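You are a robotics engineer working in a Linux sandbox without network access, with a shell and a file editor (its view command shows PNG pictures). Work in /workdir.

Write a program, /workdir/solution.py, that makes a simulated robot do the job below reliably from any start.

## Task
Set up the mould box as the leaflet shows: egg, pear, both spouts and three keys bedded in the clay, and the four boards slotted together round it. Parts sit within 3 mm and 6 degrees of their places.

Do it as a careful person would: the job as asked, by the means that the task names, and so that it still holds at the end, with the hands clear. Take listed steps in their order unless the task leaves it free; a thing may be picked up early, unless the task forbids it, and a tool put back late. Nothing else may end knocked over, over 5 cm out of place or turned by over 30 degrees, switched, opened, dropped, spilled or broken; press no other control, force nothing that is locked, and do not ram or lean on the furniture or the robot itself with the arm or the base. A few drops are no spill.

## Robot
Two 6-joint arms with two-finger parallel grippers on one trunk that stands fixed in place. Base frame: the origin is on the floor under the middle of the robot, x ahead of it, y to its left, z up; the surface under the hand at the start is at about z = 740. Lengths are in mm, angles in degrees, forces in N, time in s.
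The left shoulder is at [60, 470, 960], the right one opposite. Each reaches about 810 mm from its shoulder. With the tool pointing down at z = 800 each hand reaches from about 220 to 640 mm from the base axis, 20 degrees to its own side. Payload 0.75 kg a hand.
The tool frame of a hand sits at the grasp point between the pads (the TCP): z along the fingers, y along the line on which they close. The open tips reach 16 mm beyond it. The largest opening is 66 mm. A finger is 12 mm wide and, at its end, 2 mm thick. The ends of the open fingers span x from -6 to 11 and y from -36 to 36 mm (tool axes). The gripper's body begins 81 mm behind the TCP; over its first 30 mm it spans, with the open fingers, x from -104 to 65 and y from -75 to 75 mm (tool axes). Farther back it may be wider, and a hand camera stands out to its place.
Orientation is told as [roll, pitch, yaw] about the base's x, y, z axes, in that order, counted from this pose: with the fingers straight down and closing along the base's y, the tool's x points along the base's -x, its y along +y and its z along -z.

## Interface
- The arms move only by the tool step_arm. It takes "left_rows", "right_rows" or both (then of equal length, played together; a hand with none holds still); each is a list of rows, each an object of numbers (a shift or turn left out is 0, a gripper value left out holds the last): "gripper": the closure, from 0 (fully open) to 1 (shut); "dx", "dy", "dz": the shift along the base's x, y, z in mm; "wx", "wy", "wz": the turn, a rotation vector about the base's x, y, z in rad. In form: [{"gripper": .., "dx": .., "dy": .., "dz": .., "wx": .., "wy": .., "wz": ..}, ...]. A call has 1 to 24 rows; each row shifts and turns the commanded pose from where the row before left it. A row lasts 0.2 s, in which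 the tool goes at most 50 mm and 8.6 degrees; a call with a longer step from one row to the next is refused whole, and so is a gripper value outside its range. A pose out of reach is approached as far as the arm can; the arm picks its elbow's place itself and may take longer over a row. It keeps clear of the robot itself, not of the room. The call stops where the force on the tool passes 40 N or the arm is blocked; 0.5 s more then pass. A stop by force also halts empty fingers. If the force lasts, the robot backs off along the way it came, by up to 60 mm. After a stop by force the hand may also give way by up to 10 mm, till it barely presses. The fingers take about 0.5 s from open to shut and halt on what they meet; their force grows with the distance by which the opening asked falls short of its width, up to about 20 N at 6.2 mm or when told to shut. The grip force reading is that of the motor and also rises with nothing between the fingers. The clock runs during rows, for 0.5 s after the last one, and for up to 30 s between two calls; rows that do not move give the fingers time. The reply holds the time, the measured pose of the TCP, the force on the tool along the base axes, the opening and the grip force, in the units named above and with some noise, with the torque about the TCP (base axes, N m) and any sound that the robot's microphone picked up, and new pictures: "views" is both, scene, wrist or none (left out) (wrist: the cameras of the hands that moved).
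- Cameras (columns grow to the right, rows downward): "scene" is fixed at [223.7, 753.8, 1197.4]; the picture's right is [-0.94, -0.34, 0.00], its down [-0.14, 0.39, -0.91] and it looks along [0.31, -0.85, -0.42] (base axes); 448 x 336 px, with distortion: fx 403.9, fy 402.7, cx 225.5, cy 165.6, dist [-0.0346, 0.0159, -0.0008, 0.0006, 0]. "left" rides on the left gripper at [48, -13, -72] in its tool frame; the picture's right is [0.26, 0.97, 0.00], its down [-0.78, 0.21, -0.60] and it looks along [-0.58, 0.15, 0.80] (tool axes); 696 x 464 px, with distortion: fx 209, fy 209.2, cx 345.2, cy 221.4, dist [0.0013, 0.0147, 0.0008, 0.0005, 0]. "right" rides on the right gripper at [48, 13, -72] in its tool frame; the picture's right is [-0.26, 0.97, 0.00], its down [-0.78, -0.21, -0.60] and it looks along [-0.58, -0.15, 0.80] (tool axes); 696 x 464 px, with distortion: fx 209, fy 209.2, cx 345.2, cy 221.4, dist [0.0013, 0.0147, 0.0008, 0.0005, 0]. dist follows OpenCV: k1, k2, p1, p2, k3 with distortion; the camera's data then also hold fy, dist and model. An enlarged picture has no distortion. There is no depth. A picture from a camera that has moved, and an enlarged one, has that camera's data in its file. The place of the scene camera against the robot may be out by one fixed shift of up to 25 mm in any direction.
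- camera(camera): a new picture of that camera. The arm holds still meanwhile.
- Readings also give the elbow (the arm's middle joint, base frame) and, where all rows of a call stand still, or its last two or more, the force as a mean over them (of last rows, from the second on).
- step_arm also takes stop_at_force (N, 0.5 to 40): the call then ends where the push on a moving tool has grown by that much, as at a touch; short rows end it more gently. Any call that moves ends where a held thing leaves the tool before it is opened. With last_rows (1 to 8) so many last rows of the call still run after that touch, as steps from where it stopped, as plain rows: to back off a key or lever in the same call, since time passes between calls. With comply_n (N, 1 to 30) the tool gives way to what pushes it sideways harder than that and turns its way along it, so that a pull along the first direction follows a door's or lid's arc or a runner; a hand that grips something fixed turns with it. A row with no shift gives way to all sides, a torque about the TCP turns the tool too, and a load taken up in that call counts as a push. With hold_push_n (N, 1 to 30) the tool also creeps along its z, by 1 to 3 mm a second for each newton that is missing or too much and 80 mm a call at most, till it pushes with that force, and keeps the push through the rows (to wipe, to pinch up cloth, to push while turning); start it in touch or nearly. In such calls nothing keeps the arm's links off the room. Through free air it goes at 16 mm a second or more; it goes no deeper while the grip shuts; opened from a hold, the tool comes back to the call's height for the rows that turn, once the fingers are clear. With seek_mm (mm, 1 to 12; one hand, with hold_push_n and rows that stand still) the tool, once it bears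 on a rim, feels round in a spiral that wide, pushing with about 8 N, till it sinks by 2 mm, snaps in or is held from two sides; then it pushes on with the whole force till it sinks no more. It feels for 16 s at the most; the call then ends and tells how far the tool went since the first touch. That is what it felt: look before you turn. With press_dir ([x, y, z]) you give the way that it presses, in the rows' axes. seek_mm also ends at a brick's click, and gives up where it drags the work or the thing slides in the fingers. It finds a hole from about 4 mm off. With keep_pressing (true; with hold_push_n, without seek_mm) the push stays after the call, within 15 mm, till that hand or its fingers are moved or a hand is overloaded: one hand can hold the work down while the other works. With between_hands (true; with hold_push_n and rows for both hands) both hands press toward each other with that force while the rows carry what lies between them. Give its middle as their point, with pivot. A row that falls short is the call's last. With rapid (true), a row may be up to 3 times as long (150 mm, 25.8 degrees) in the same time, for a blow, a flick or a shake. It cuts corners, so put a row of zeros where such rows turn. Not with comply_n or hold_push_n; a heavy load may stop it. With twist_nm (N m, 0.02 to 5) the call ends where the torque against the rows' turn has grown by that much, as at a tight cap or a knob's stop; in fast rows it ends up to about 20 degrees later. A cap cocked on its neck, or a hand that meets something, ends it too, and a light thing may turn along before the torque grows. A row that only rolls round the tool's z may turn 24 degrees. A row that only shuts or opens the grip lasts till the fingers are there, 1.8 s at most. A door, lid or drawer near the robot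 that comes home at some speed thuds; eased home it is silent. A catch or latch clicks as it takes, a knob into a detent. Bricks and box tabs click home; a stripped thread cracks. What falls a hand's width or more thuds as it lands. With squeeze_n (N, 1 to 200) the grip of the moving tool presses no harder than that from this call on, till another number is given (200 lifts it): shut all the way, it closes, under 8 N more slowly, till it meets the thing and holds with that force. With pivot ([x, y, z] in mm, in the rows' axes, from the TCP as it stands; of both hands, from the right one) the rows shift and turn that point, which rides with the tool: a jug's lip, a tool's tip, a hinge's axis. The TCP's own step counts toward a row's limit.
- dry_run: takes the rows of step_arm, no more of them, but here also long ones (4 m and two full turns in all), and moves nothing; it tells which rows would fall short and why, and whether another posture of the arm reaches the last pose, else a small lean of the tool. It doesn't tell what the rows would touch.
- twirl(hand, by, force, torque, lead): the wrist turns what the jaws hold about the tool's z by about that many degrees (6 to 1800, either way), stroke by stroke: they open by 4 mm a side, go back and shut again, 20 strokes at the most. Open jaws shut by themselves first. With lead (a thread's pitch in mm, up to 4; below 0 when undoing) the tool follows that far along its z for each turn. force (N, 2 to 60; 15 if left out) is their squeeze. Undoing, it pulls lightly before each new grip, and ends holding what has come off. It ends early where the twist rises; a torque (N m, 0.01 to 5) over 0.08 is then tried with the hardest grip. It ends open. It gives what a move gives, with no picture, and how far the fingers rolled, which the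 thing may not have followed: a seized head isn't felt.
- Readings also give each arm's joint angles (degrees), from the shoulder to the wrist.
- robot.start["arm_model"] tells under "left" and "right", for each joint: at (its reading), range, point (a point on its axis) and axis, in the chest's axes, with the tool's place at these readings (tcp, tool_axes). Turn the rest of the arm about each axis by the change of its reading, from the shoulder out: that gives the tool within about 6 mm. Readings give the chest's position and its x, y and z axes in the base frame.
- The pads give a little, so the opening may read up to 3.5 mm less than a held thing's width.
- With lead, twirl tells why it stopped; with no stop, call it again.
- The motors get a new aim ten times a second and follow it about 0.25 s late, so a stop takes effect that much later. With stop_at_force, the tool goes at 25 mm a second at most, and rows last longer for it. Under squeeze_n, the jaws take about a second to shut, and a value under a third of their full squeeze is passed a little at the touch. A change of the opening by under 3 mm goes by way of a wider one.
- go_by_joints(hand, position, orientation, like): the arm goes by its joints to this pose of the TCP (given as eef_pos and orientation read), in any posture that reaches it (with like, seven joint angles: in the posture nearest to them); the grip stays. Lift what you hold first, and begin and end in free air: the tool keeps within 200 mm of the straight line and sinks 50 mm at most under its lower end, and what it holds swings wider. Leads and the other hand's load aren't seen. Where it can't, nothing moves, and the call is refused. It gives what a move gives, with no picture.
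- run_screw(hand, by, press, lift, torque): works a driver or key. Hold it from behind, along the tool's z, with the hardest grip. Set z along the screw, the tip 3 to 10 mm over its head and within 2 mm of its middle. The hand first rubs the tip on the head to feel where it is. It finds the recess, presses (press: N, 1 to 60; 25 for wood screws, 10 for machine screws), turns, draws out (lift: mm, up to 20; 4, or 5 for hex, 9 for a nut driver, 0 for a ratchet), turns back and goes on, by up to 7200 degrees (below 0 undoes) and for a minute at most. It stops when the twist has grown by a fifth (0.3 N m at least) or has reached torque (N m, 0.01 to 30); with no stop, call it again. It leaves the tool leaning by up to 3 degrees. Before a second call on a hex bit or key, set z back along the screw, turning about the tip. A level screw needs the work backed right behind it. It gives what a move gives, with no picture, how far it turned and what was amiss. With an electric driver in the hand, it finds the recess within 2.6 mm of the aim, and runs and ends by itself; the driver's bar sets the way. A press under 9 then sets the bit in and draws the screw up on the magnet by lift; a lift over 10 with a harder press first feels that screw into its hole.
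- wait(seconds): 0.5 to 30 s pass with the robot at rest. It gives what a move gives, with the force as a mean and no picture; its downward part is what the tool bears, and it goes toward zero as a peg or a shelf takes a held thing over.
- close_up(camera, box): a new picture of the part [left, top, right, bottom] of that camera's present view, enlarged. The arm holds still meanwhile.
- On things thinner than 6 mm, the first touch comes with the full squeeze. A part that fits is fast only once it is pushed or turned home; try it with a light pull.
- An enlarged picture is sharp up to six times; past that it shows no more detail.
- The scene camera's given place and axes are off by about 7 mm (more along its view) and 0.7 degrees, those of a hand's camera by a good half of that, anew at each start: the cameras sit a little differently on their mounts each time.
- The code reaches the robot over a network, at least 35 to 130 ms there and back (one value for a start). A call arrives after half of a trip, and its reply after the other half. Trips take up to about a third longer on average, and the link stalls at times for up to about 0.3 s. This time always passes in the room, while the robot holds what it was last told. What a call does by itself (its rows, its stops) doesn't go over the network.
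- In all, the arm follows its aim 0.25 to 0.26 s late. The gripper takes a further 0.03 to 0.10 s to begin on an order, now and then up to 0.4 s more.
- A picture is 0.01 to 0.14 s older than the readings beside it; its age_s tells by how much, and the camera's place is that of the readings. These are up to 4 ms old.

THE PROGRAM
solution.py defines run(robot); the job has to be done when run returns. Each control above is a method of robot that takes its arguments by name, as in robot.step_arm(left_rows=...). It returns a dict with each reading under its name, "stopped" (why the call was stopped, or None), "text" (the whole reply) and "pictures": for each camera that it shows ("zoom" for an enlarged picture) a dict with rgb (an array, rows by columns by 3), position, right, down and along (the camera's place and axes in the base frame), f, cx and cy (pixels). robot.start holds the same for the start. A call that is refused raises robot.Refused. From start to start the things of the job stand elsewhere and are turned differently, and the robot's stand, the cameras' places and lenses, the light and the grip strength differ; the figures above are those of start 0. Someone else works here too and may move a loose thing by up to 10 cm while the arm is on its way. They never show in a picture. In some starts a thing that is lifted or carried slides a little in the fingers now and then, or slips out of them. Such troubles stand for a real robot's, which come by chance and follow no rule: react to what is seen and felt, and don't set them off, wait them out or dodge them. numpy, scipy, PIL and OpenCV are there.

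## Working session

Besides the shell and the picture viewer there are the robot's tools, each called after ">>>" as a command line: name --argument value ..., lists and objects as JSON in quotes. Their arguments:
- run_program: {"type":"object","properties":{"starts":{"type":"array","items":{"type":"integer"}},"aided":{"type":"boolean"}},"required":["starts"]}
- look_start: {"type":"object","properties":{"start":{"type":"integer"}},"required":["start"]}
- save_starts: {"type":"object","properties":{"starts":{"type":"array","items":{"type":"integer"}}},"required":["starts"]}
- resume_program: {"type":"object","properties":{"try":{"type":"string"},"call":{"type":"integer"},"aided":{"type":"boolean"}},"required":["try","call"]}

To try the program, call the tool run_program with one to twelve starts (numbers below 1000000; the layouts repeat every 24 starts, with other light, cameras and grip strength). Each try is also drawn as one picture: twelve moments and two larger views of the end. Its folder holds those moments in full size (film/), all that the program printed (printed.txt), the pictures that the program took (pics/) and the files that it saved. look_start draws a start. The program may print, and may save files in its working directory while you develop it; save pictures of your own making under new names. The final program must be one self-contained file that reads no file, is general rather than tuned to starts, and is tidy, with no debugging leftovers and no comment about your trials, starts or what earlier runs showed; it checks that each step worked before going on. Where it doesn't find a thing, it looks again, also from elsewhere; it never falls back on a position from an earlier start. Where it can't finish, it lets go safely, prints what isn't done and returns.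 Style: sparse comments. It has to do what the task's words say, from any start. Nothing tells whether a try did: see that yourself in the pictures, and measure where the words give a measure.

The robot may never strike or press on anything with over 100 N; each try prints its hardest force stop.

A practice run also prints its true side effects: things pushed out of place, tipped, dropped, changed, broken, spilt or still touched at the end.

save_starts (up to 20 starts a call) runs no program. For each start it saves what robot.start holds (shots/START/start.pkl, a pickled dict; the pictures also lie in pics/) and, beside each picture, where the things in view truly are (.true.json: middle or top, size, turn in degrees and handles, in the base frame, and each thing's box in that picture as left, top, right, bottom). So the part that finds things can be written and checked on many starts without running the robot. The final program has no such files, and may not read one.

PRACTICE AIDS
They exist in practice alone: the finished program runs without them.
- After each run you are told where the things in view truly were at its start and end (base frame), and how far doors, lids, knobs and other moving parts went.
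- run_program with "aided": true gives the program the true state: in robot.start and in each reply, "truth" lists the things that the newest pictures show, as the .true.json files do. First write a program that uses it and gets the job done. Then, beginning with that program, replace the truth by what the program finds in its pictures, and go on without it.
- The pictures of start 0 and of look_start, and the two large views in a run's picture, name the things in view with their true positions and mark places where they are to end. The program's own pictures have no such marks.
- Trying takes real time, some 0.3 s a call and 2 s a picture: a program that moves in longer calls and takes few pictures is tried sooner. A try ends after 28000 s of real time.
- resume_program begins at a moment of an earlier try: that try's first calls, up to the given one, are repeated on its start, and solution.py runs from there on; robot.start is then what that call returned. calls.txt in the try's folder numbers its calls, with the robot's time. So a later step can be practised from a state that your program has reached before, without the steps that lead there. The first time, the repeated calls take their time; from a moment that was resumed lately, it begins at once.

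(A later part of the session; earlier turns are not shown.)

>>> run_program --starts '[27,28,34,35,40,43,45,48,53,55]' --aided true

```text
start 27: the program ran to its end; ended at 986 s after 549 calls; force stops 0; side effects: none; picture: runs/031_start27/film.png
truly, at the start (base frame, mm): mould board middle [523.0, 16.0, 763.0], turned -95.0 degrees; clay egg middle [635.0, -209.0, 759.0], turned -148.0 degrees; pouring spout middle [467.0, -212.0, 774.0], turned -82.0 degrees; clay pear middle [353.0, 61.0, 757.0], turned 64.0 degrees; pouring spout middle [483.0, -320.0, 774.0], turned -82.0 degrees; mould key middle [660.0, -344.0, 753.0], turned -142.0 degrees; mould key middle [411.0, -428.0, 753.0], turned 162.0 degrees; mould key middle [295.0, -254.0, 753.0], turned -18.0 degrees; long board middle [440.0, 297.0, 788.0], turned -104.0 degrees; short board middle [485.0, 286.0, 788.0], turned -104.0 degrees; long board middle [529.0, 275.0, 788.0], turned -104.0 degrees; short board middle [574.0, 264.0, 788.0], turned -104.0 degrees; model rest middle [457.0, -238.0, 755.0], turned -82.0 degrees; key block middle [555.0, -235.0, 748.0], turned -90.0 degrees; board rack middle [507.0, 280.0, 754.0], turned -104.0 degrees
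truly, at the end (base frame, mm): mould board middle [494.0, 23.0, 763.0], turned -95.0 degrees; clay egg middle [499.0, 52.0, 786.0], turned -95.0 degrees; pouring spout middle [540.0, 49.0, 785.0], turned -94.0 degrees; clay pear middle [492.0, -7.0, 786.0], turned -96.0 degrees; pouring spout middle [535.0, -11.0, 785.0], turned -95.0 degrees; mould key middle [455.0, 81.0, 790.0], turned -128.0 degrees; mould key middle [538.0, 19.0, 790.0], turned -21.0 degrees; mould key middle [445.0, -27.0, 790.0], turned -88.0 degrees; long board middle [556.0, 18.0, 798.0], turned 85.0 degrees; short board middle [487.0, -50.0, 798.0], turned -5.0 degrees; long board middle [431.0, 29.0, 798.0], turned -95.0 degrees; short board middle [500.0, 96.0, 798.0], turned -5.0 degrees
DONE []
549 985.8 179 cpu 80

start 28: the program ran to its end; ended at 922 s after 527 calls; force stops 0; side effects: none; picture: runs/031_start28/film.png
truly, at the start (base frame, mm): mould board middle [516.0, -65.0, 763.0], turned 83.0 degrees; clay egg middle [629.0, -329.0, 759.0], turned 156.0 degrees; pouring spout middle [464.0, -295.0, 774.0], turned -90.0 degrees; clay pear middle [529.0, -450.0, 757.0], turned 7.0 degrees; pouring spout middle [464.0, -405.0, 774.0], turned -90.0 degrees; mould key middle [338.0, -123.0, 753.0], turned 55.0 degrees; mould key middle [258.0, -224.0, 753.0], turned -42.0 degrees; mould key middle [348.0, -477.0, 753.0], turned 171.0 degrees; long board middle [450.0, 259.0, 788.0], turned -125.0 degrees; short board middle [488.0, 232.0, 788.0], turned -125.0 degrees; long board middle [526.0, 206.0, 788.0], turned -125.0 degrees; short board middle [564.0, 180.0, 788.0], turned -125.0 degrees; model rest middle [450.0, -320.0, 755.0], turned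 -90.0 degrees; key block middle [555.0, -285.0, 748.0], turned -90.0 degrees; board rack middle [507.0, 219.0, 754.0], turned -125.0 degrees
truly, at the end (base frame, mm): mould board middle [516.0, -64.0, 763.0], turned 83.0 degrees; clay egg middle [510.0, -94.0, 786.0], turned 82.0 degrees; pouring spout middle [478.0, -30.0, 785.0], turned 82.0 degrees; clay pear middle [520.0, -35.0, 786.0], turned 83.0 degrees; pouring spout middle [470.0, -89.0, 785.0], turned 83.0 degrees; mould key middle [473.0, -59.0, 790.0], turned -52.0 degrees; mould key middle [554.0, -123.0, 790.0], turned -117.0 degrees; mould key middle [567.0, -16.0, 790.0], turned -86.0 degrees; long board middle [454.0, -57.0, 798.0], turned -97.0 degrees; short board middle [525.0, 9.0, 798.0], turned -7.0 degrees; long board middle [579.0, -72.0, 798.0], turned -97.0 degrees; short board middle [509.0, -137.0, 798.0], turned -7.0 degrees; model rest middle [448.0, -320.0, 755.0], turned -90.0 degrees
Trying again: the short has moved
DONE []
527 921.6 175 cpu 75

start 34: the program ran to its end; ended at 1112 s after 682 calls; force stops 0; side effects: none; picture: runs/031_start34/film.png
truly, at the start (base frame, mm): mould board middle [499.0, 65.0, 763.0], turned -94.0 degrees; clay egg middle [356.0, -278.0, 759.0], turned -102.0 degrees; pouring spout middle [474.0, -225.0, 774.0], turned -87.0 degrees; clay pear middle [326.0, 0.0, 757.0], turned -103.0 degrees; pouring spout middle [480.0, -335.0, 774.0], turned -87.0 degrees; mould key middle [637.0, -73.0, 753.0], turned -26.0 degrees; mould key middle [487.0, -92.0, 753.0], turned 158.0 degrees; mould key middle [649.0, 116.0, 753.0], turned 19.0 degrees; long board middle [514.0, 284.0, 788.0], turned -58.0 degrees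; short board middle [553.0, 308.0, 788.0], turned -58.0 degrees; long board middle [592.0, 332.0, 788.0], turned -58.0 degrees; short board middle [631.0, 357.0, 788.0], turned -58.0 degrees; model rest middle [461.0, -251.0, 755.0], turned -87.0 degrees; key block middle [555.0, -185.0, 748.0], turned -90.0 degrees; board rack middle [573.0, 320.0, 754.0], turned -58.0 degrees
truly, at the end (base frame, mm): mould board middle [499.0, 65.0, 763.0], turned -94.0 degrees; clay egg middle [504.0, 94.0, 786.0], turned -95.0 degrees; pouring spout middle [546.0, 91.0, 785.0], turned -94.0 degrees; clay pear middle [497.0, 35.0, 786.0], turned -94.0 degrees; pouring spout middle [541.0, 32.0, 785.0], turned -93.0 degrees; mould key middle [459.0, 122.0, 790.0], turned -8.0 degrees; mould key middle [451.0, 14.0, 790.0], turned 167.0 degrees; mould key middle [543.0, 62.0, 790.0], turned -5.0 degrees; long board middle [436.0, 70.0, 798.0], turned -94.0 degrees; short board middle [494.0, -8.0, 798.0], turned -4.0 degrees; long board middle [562.0, 61.0, 798.0], turned -94.0 degrees; short board middle [504.0, 138.0, 798.0], turned -4.0 degrees
Trying again: the key has moved
Trying again: the short doesn't show in the hand
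DONE []
682 1112.5 227 cpu 93

start 35: the program ran to its end; ended at 1248 s after 595 calls; force stops 0; side effects: none; picture: runs/031_start35/film.png
truly, at the start (base frame, mm): mould board middle [514.0, 20.0, 763.0], turned -96.0 degrees; clay egg middle [382.0, -379.0, 759.0], turned -142.0 degrees; pouring spout middle [472.0, -232.0, 774.0], turned -90.0 degrees; clay pear middle [371.0, -229.0, 757.0], turned 108.0 degrees; pouring spout middle [471.0, -342.0, 774.0], turned -90.0 degrees; mould key middle [621.0, -149.0, 753.0], turned 81.0 degrees; mould key middle [692.0, -286.0, 753.0], turned -135.0 degrees; mould key middle [364.0, 28.0, 753.0], turned -113.0 degrees; long board middle [471.0, 297.0, 788.0], turned -93.0 degrees; short board middle [517.0, 295.0, 788.0], turned -93.0 degrees; long board middle [563.0, 292.0, 788.0], turned -93.0 degrees; short board middle [609.0, 290.0, 788.0], turned -93.0 degrees; model rest middle [458.0, -257.0, 755.0], turned -90.0 degrees; key block middle [555.0, -235.0, 748.0], turned -90.0 degrees; board rack middle [540.0, 293.0, 754.0], turned -93.0 degrees
truly, at the end (base frame, mm): mould board middle [514.0, 20.0, 763.0], turned -96.0 degrees; clay egg middle [520.0, 49.0, 786.0], turned -97.0 degrees; pouring spout middle [558.0, -15.0, 785.0], turned -95.0 degrees; clay pear middle [512.0, -10.0, 786.0], turned -97.0 degrees; pouring spout middle [564.0, 44.0, 784.0], turned -96.0 degrees; mould key middle [477.0, 78.0, 790.0], turned 86.0 degrees; mould key middle [558.0, 15.0, 790.0], turned -123.0 degrees; mould key middle [465.0, -29.0, 790.0], turned -104.0 degrees; long board middle [332.0, 2.0, 780.0], turned -61.0 degrees; short board middle [516.0, 295.0, 788.0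], turned -93.0 degrees; long board middle [562.0, 292.0, 788.0], turned -93.0 degrees; short board middle [608.0, 290.0, 788.0], turned -93.0 degrees; key block middle [555.0, -235.0, 748.0], turned -90.0 degrees; model rest middle [458.0, -258.0, 755.0], turned -91.0 degrees; leaflet middle [799.0, 5.0, 873.0], turned -94.0 degrees; board rack middle [539.0, 293.0, 754.0], turned -93.0 degrees
Trying again: the key has moved
Trying again: the key has moved
Trying again: the long is not where it was
Trying again: a long was not found
Trying again: a long was not found
enough: a long was not found
595 1244.5 240 cpu 322

start 40: the program ran to its end; ended at 1047 s after 584 calls; force stops 0; side effects: none; picture: runs/031_start40/film.png
truly, at the start (base frame, mm): mould board middle [503.0, 4.0, 763.0], turned -4.0 degrees; clay egg middle [587.0, -347.0, 759.0], turned 95.0 degrees; pouring spout middle [477.0, -220.0, 774.0], turned -84.0 degrees; clay pear middle [424.0, -385.0, 757.0], turned -145.0 degrees; pouring spout middle [489.0, -329.0, 774.0], turned -84.0 degrees; mould key middle [337.0, -31.0, 753.0], turned 73.0 degrees; mould key middle [612.0, -217.0, 753.0], turned -48.0 degrees; mould key middle [341.0, -115.0, 753.0], turned -79.0 degrees; long board middle [488.0, 292.0, 788.0], turned -113.0 degrees; short board middle [530.0, 274.0, 788.0], turned -113.0 degrees; long board middle [572.0, 256.0, 788.0], turned -113.0 degrees; short board middle [615.0, 238.0, 788.0], turned -113.0 degrees; model rest middle [466.0, -246.0, 755.0], turned -84.0 degrees; key block middle [555.0, -235.0, 748.0], turned -90.0 degrees
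truly, at the end (base frame, mm): mould board middle [482.0, 20.0, 763.0], turned -4.0 degrees; clay egg middle [453.0, 25.0, 786.0], turned -4.0 degrees; pouring spout middle [456.0, 67.0, 785.0], turned -5.0 degrees; clay pear middle [512.0, 18.0, 786.0], turned -5.0 degrees; pouring spout middle [516.0, 62.0, 785.0], turned -5.0 degrees; mould key middle [486.0, 63.0, 790.0], turned 113.0 degrees; mould key middle [425.0, -19.0, 790.0], turned -4.0 degrees; mould key middle [533.0, -28.0, 790.0], turned 11.0 degrees; long board middle [486.0, 83.0, 798.0], turned -5.0 degrees; short board middle [555.0, 14.0, 798.0], turned -94.0 degrees; long board middle [477.0, -43.0, 798.0], turned -5.0 degrees; short board middle [409.0, 26.0, 798.0], turned 86.0 degrees
DONE []
584 1047.3 182 cpu 82

start 43: the program ran to its end; ended at 819 s after 493 calls; force stops 0; side effects: none; picture: runs/031_start43/film.png
truly, at the start (base frame, mm): mould board middle [557.0, -56.0, 763.0], turned -12.0 degrees; clay egg middle [511.0, -431.0, 759.0], turned -110.0 degrees; pouring spout middle [463.0, -295.0, 774.0], turned -90.0 degrees; clay pear middle [363.0, -383.0, 757.0], turned 28.0 degrees; pouring spout middle [463.0, -405.0, 774.0], turned -90.0 degrees; mould key middle [602.0, -278.0, 753.0], turned -92.0 degrees; mould key middle [352.0, -56.0, 753.0], turned -4.0 degrees; mould key middle [322.0, -148.0, 753.0], turned -57.0 degrees; long board middle [472.0, 270.0, 788.0], turned -123.0 degrees; short board middle [510.0, 245.0, 788.0], turned -123.0 degrees; long board middle [549.0, 220.0, 788.0], turned -123.0 degrees; short board middle [587.0, 195.0, 788.0], turned -123.0 degrees; board rack middle [530.0, 233.0, 754.0], turned -123.0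 degrees; model rest middle [450.0, -320.0, 755.0], turned -90.0 degrees; key block middle [543.0, -330.0, 748.0], turned -82.0 degrees
truly, at the end (base frame, mm): mould board middle [532.0, -58.0, 763.0], turned -10.0 degrees; clay egg middle [503.0, -50.0, 786.0], turned -19.0 degrees; pouring spout middle [511.0, -8.0, 785.0], turned -10.0 degrees; clay pear middle [562.0, -63.0, 787.0], turned -8.0 degrees; pouring spout middle [570.0, -19.0, 785.0], turned -10.0 degrees; mould key middle [577.0, -111.0, 790.0], turned -123.0 degrees; mould key middle [540.0, -14.0, 790.0], turned -84.0 degrees; mould key middle [471.0, -91.0, 790.0], turned -76.0 degrees; long board middle [542.0, 5.0, 798.0], turned 170.0 degrees; short board middle [604.0, -71.0, 798.0], turned -100.0 degrees; long board middle [521.0, -119.0, 798.0], turned 170.0 degrees; short board middle [460.0, -44.0, 798.0], turned 80.0 degrees; model rest middle [449.0, -320.0, 755.0], turned -90.0 degrees; key block middle [543.0, -330.0, 748.0], turned -82.0 degrees; leaflet middle [815.0, -175.0, 873.0], turned -91.0 degrees; board rack middle [493.0, 256.0, 754.0], turned -123.0 degrees
Trying again: no hand can reach the key's place
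Trying again: no hand can reach the key's place
Trying again: no hand can reach the key's place
Trying again: no hand can reach the key's place
Trying again: no hand can reach the key's place
Trying again: no hand can reach the key's place
Trying again: no hand can reach the key's place
Trying again: no hand can reach the key's place
enough: no hand can reach the key's place
493 816.7 166 cpu 111

start 45: the program ran to its end; ended at 781 s after 453 calls; force stops 0; side effects: none; picture: runs/031_start45/film.png
truly, at the start (base frame, mm): mould board middle [512.0, 6.0, 763.0], turned -176.0 degrees; clay egg middle [573.0, -398.0, 759.0], turned 6.0 degrees; pouring spout middle [438.0, -289.0, 774.0], turned -94.0 degrees; clay pear middle [326.0, -497.0, 757.0], turned 127.0 degrees; pouring spout middle [430.0, -399.0, 774.0], turned -94.0 degrees; mould key middle [624.0, -225.0, 753.0], turned 12.0 degrees; mould key middle [303.0, 70.0, 753.0], turned -154.0 degrees; mould key middle [523.0, -129.0, 753.0], turned -73.0 degrees; long board middle [431.0, 287.0, 788.0], turned -118.0 degrees; short board middle [472.0, 265.0, 788.0], turned -118.0 degrees; long board middle [513.0, 244.0, 788.0], turned -118.0 degrees; short board middle [554.0, 223.0, 788.0], turned -118.0 degrees; board rack middle [493.0, 255.0, 754.0], turned -118.0 degrees; model rest middle [423.0, -313.0, 755.0], turned -94.0 degrees
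truly, at the end (base frame, mm): mould board middle [494.0, -1.0, 763.0], turned -176.0 degrees; clay egg middle [524.0, -2.0, 786.0], turned -177.0 degrees; pouring spout middle [527.0, -43.0, 785.0], turned -176.0 degrees; clay pear middle [464.0, -4.0, 786.0], turned -177.0 degrees; pouring spout middle [467.0, -46.0, 786.0], turned -176.0 degrees; mould key middle [546.0, 46.0, 790.0], turned 98.0 degrees; mould key middle [437.0, 40.0, 790.0], turned -66.0 degrees; mould key middle [497.0, -45.0, 790.0], turned -109.0 degrees; long board middle [497.0, -64.0, 798.0], turned -177.0 degrees; short board middle [421.0, -6.0, 798.0], turned -86.0 degrees; long board middle [489.0, 62.0, 798.0], turned 4.0 degrees; short board middle [551.0, 224.0, 788.0], turned -118.0 degrees; board rack middle [490.0, 256.0, 754.0], turned -118.0 degrees; key block middle [555.0, -235.0, 748.0], turned -90.0 degrees; model rest middle [421.0, -313.0, 755.0], turned -94.0 degrees; leaflet middle [818.0, -7.0, 873.0], turned -83.0 degrees
Trying again: no hand can reach the short's place
Trying again: no hand can reach the short's place
Trying again: no hand can reach the short's place
Trying again: no hand can reach the short's place
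Trying again: no hand can reach the short's place
Trying again: no hand can reach the short's place
Trying again: no hand can reach the short's place
Trying again: no hand can reach the short's place
enough: no hand can reach the short's place
453 780.4 148 cpu 82

start 48: the program ran to its end; ended at 413 s after 190 calls; force stops 0; side effects: none; picture: runs/031_start48/film.png
truly, at the start (base frame, mm): mould board middle [495.0, 1.0, 763.0], turned -93.0 degrees; clay egg middle [489.0, -422.0, 759.0], turned -75.0 degrees; pouring spout middle [395.0, -245.0, 774.0], turned -82.0 degrees; clay pear middle [681.0, -148.0, 757.0], turned 129.0 degrees; pouring spout middle [411.0, -354.0, 774.0], turned -82.0 degrees; mould key middle [648.0, 100.0, 753.0], turned -155.0 degrees; mould key middle [509.0, -314.0, 753.0], turned -94.0 degrees; mould key middle [346.0, -116.0, 753.0], turned -90.0 degrees; long board middle [381.0, 290.0, 788.0], turned -119.0 degrees; short board middle [421.0, 267.0, 788.0], turned -119.0 degrees; long board middle [461.0, 245.0, 788.0], turned -119.0 degrees; short board middle [501.0, 222.0, 788.0], turned -119.0 degrees; model rest middle [385.0, -271.0, 755.0], turned -82.0 degrees; board rack middle [441.0, 256.0, 754.0], turned -119.0 degrees; key block middle [555.0, -235.0, 748.0], turned -90.0 degrees
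truly, at the end (base frame, mm): mould board middle [495.0, 1.0, 763.0], turned -93.0 degrees; clay egg middle [499.0, 31.0, 786.0], turned -93.0 degrees; pouring spout middle [395.0, -245.0, 774.0], turned -82.0 degrees; clay pear middle [329.0, 0.0, 768.0], turned 78.0 degrees; pouring spout middle [411.0, -354.0, 774.0], turned -82.0 degrees; mould key middle [648.0, 100.0, 753.0], turned -155.0 degrees; mould key middle [509.0, -314.0, 753.0], turned -94.0 degrees; mould key middle [346.0, -116.0, 753.0], turned -90.0 degrees; long board middle [381.0, 290.0, 788.0], turned -119.0 degrees; short board middle [421.0, 267.0, 788.0], turned -119.0 degrees; long board middle [461.0, 245.0, 788.0], turned -119.0 degrees; short board middle [501.0, 222.0, 788.0], turned -119.0 degrees; model rest middle [385.0, -271.0, 755.0], turned -82.0 degrees; key block middle [555.0, -235.0, 748.0], turned -90.0 degrees; board rack middle [441.0, 256.0, 754.0], turned -119.0 degrees
Trying again: the right arm stopped: stopped in row 24 (right hand): the held thing left the tool; the commanded pose is now the measured one
Trying again: the pear has moved
Trying again: the pear is not where it was
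Trying again: the pear has moved
Trying again: the pear has moved
Trying again: the pear can't be put down as it is held
Trying again: the pear has moved
Trying again: the pear is not where it was
enough: the pear is not where it was
190 412.5 60 cpu 87

start 53: the program ran to its end; ended at 1056 s after 592 calls; force stops 0; side effects: none; picture: runs/031_start53/film.png
truly, at the start (base frame, mm): mould board middle [513.0, 1.0, 763.0], turned -89.0 degrees; clay egg middle [409.0, -338.0, 759.0], turned -12.0 degrees; pouring spout middle [471.0, -222.0, 774.0], turned -84.0 degrees; clay pear middle [412.0, -448.0, 757.0], turned 41.0 degrees; pouring spout middle [483.0, -331.0, 774.0], turned -84.0 degrees; mould key middle [347.0, -75.0, 753.0], turned 60.0 degrees; mould key middle [623.0, -150.0, 753.0], turned 101.0 degrees; mould key middle [547.0, -345.0, 749.0], turned -175.0 degrees; long board middle [400.0, 237.0, 788.0], turned -77.0 degrees; short board middle [445.0, 247.0, 788.0], turned -77.0 degrees; long board middle [490.0, 257.0, 788.0], turned -77.0 degrees; short board middle [535.0, 268.0, 788.0], turned -77.0 degrees; model rest middle [460.0, -248.0, 755.0], turned -84.0 degrees; key block middle [551.0, -204.0, 748.0], turned -88.0 degrees; board rack middle [468.0, 252.0, 754.0], turned -77.0 degrees
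truly, at the end (base frame, mm): mould board middle [513.0, 2.0, 763.0], turned -89.0 degrees; clay egg middle [514.0, 32.0, 786.0], turned -89.0 degrees; pouring spout middle [556.0, 32.0, 785.0], turned -88.0 degrees; clay pear middle [514.0, -28.0, 786.0], turned -88.0 degrees; pouring spout middle [557.0, -28.0, 785.0], turned -88.0 degrees; mould key middle [557.0, 3.0, 790.0], turned 104.0 degrees; mould key middle [469.0, -54.0, 790.0], turned 129.0 degrees; mould key middle [468.0, 55.0, 790.0], turned -136.0 degrees; long board middle [576.0, 3.0, 798.0], turned 91.0 degrees; short board middle [514.0, -71.0, 798.0], turned -179.0 degrees; long board middle [450.0, 1.0, 798.0], turned -89.0 degrees; short board middle [511.0, 74.0, 798.0], turned 1.0 degrees
Trying again: the right arm stopped: stopped in row 4 (right hand): the held thing left the tool; the commanded pose is now the measured one
DONE []
592 1055.6 193 cpu 99

start 55: the program ran to its end; ended at 831 s after 519 calls; force stops 0; side effects: none; picture: runs/031_start55/film.png
truly, at the start (base frame, mm): mould board middle [471.0, -107.0, 763.0], turned -90.0 degrees; clay egg middle [645.0, -321.0, 759.0], turned -40.0 degrees; pouring spout middle [444.0, -342.0, 774.0], turned -89.0 degrees; clay pear middle [375.0, -241.0, 757.0], turned 171.0 degrees; pouring spout middle [446.0, -452.0, 774.0], turned -89.0 degrees; mould key middle [627.0, 85.0, 753.0], turned -116.0 degrees; mould key middle [676.0, -207.0, 753.0], turned -95.0 degrees; mould key middle [625.0, -184.0, 753.0], turned -124.0 degrees; long board middle [345.0, 173.0, 788.0], turned -93.0 degrees; short board middle [391.0, 171.0, 788.0], turned -93.0 degrees; long board middle [437.0, 168.0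, 788.0], turned -93.0 degrees; short board middle [483.0, 166.0, 788.0], turned -93.0 degrees; board rack middle [414.0, 170.0, 754.0], turned -93.0 degrees; model rest middle [431.0, -367.0, 755.0], turned -89.0 degrees; key block middle [555.0, -335.0, 748.0], turned -90.0 degrees
truly, at the end (base frame, mm): mould board middle [471.0, -107.0, 763.0], turned -90.0 degrees; clay egg middle [474.0, -77.0, 786.0], turned -90.0 degrees; pouring spout middle [516.0, -77.0, 785.0], turned -90.0 degrees; clay pear middle [472.0, -137.0, 786.0], turned -100.0 degrees; pouring spout middle [516.0, -137.0, 785.0], turned -90.0 degrees; mould key middle [427.0, -53.0, 790.0], turned -130.0 degrees; mould key middle [515.0, -107.0, 790.0], turned -102.0 degrees; long board middle [534.0, -107.0, 798.0], turned -90.0 degrees; short board middle [471.0, -180.0, 798.0], turned 180.0 degrees; long board middle [408.0, -106.0, 798.0], turned -90.0 degrees; short board middle [471.0, -34.0, 798.0], turned 0.0 degrees; model rest middle [430.0, -370.0, 755.0], turned -89.0 degrees
DONE []
519 830.7 191 cpu 73
```

```bash
cd /workdir; ls; ls runs | tail -15; wc -l dev/p*.py; cat L
```

```text
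L
dev
dev_bak1
dev_bak2
dev_bak3
dev_bak4
grid.py
pics
runs
shots
solution.py
start0
tab.py
v
029_start41
030_start25
030_start3
030_start30
030_start46
031_start27
031_start28
031_start34
031_start35
031_start40
031_start43
031_start45
031_start48
031_start53
031_start55
   137 dev/p1_math.py
   158 dev/p2_shapes.py
    43 dev/p2a_colour.py
   161 dev/p3_fit.py
   177 dev/p4_things.py
   146 dev/p5_plan.py
   229 dev/p6_arm.py
   214 dev/p7_find.py
   428 dev/p8_world.py
   555 dev/p9_job.py
    20 dev/plot.py
    18 dev/plotlay.py
  2286 total
#!/bin/bash
# L run pattern from to width
awk -v a=${3:-0} -v b=${4:-99999} '$1>=a && $1<=b' /workdir/runs/$1/log.txt | grep -E "$2" | sed 's/array//g; s/np.float64//g; s/  */ /g; s/(\[ */[/g; s/\])/]/g' | cut -c1-${5:-230}
```

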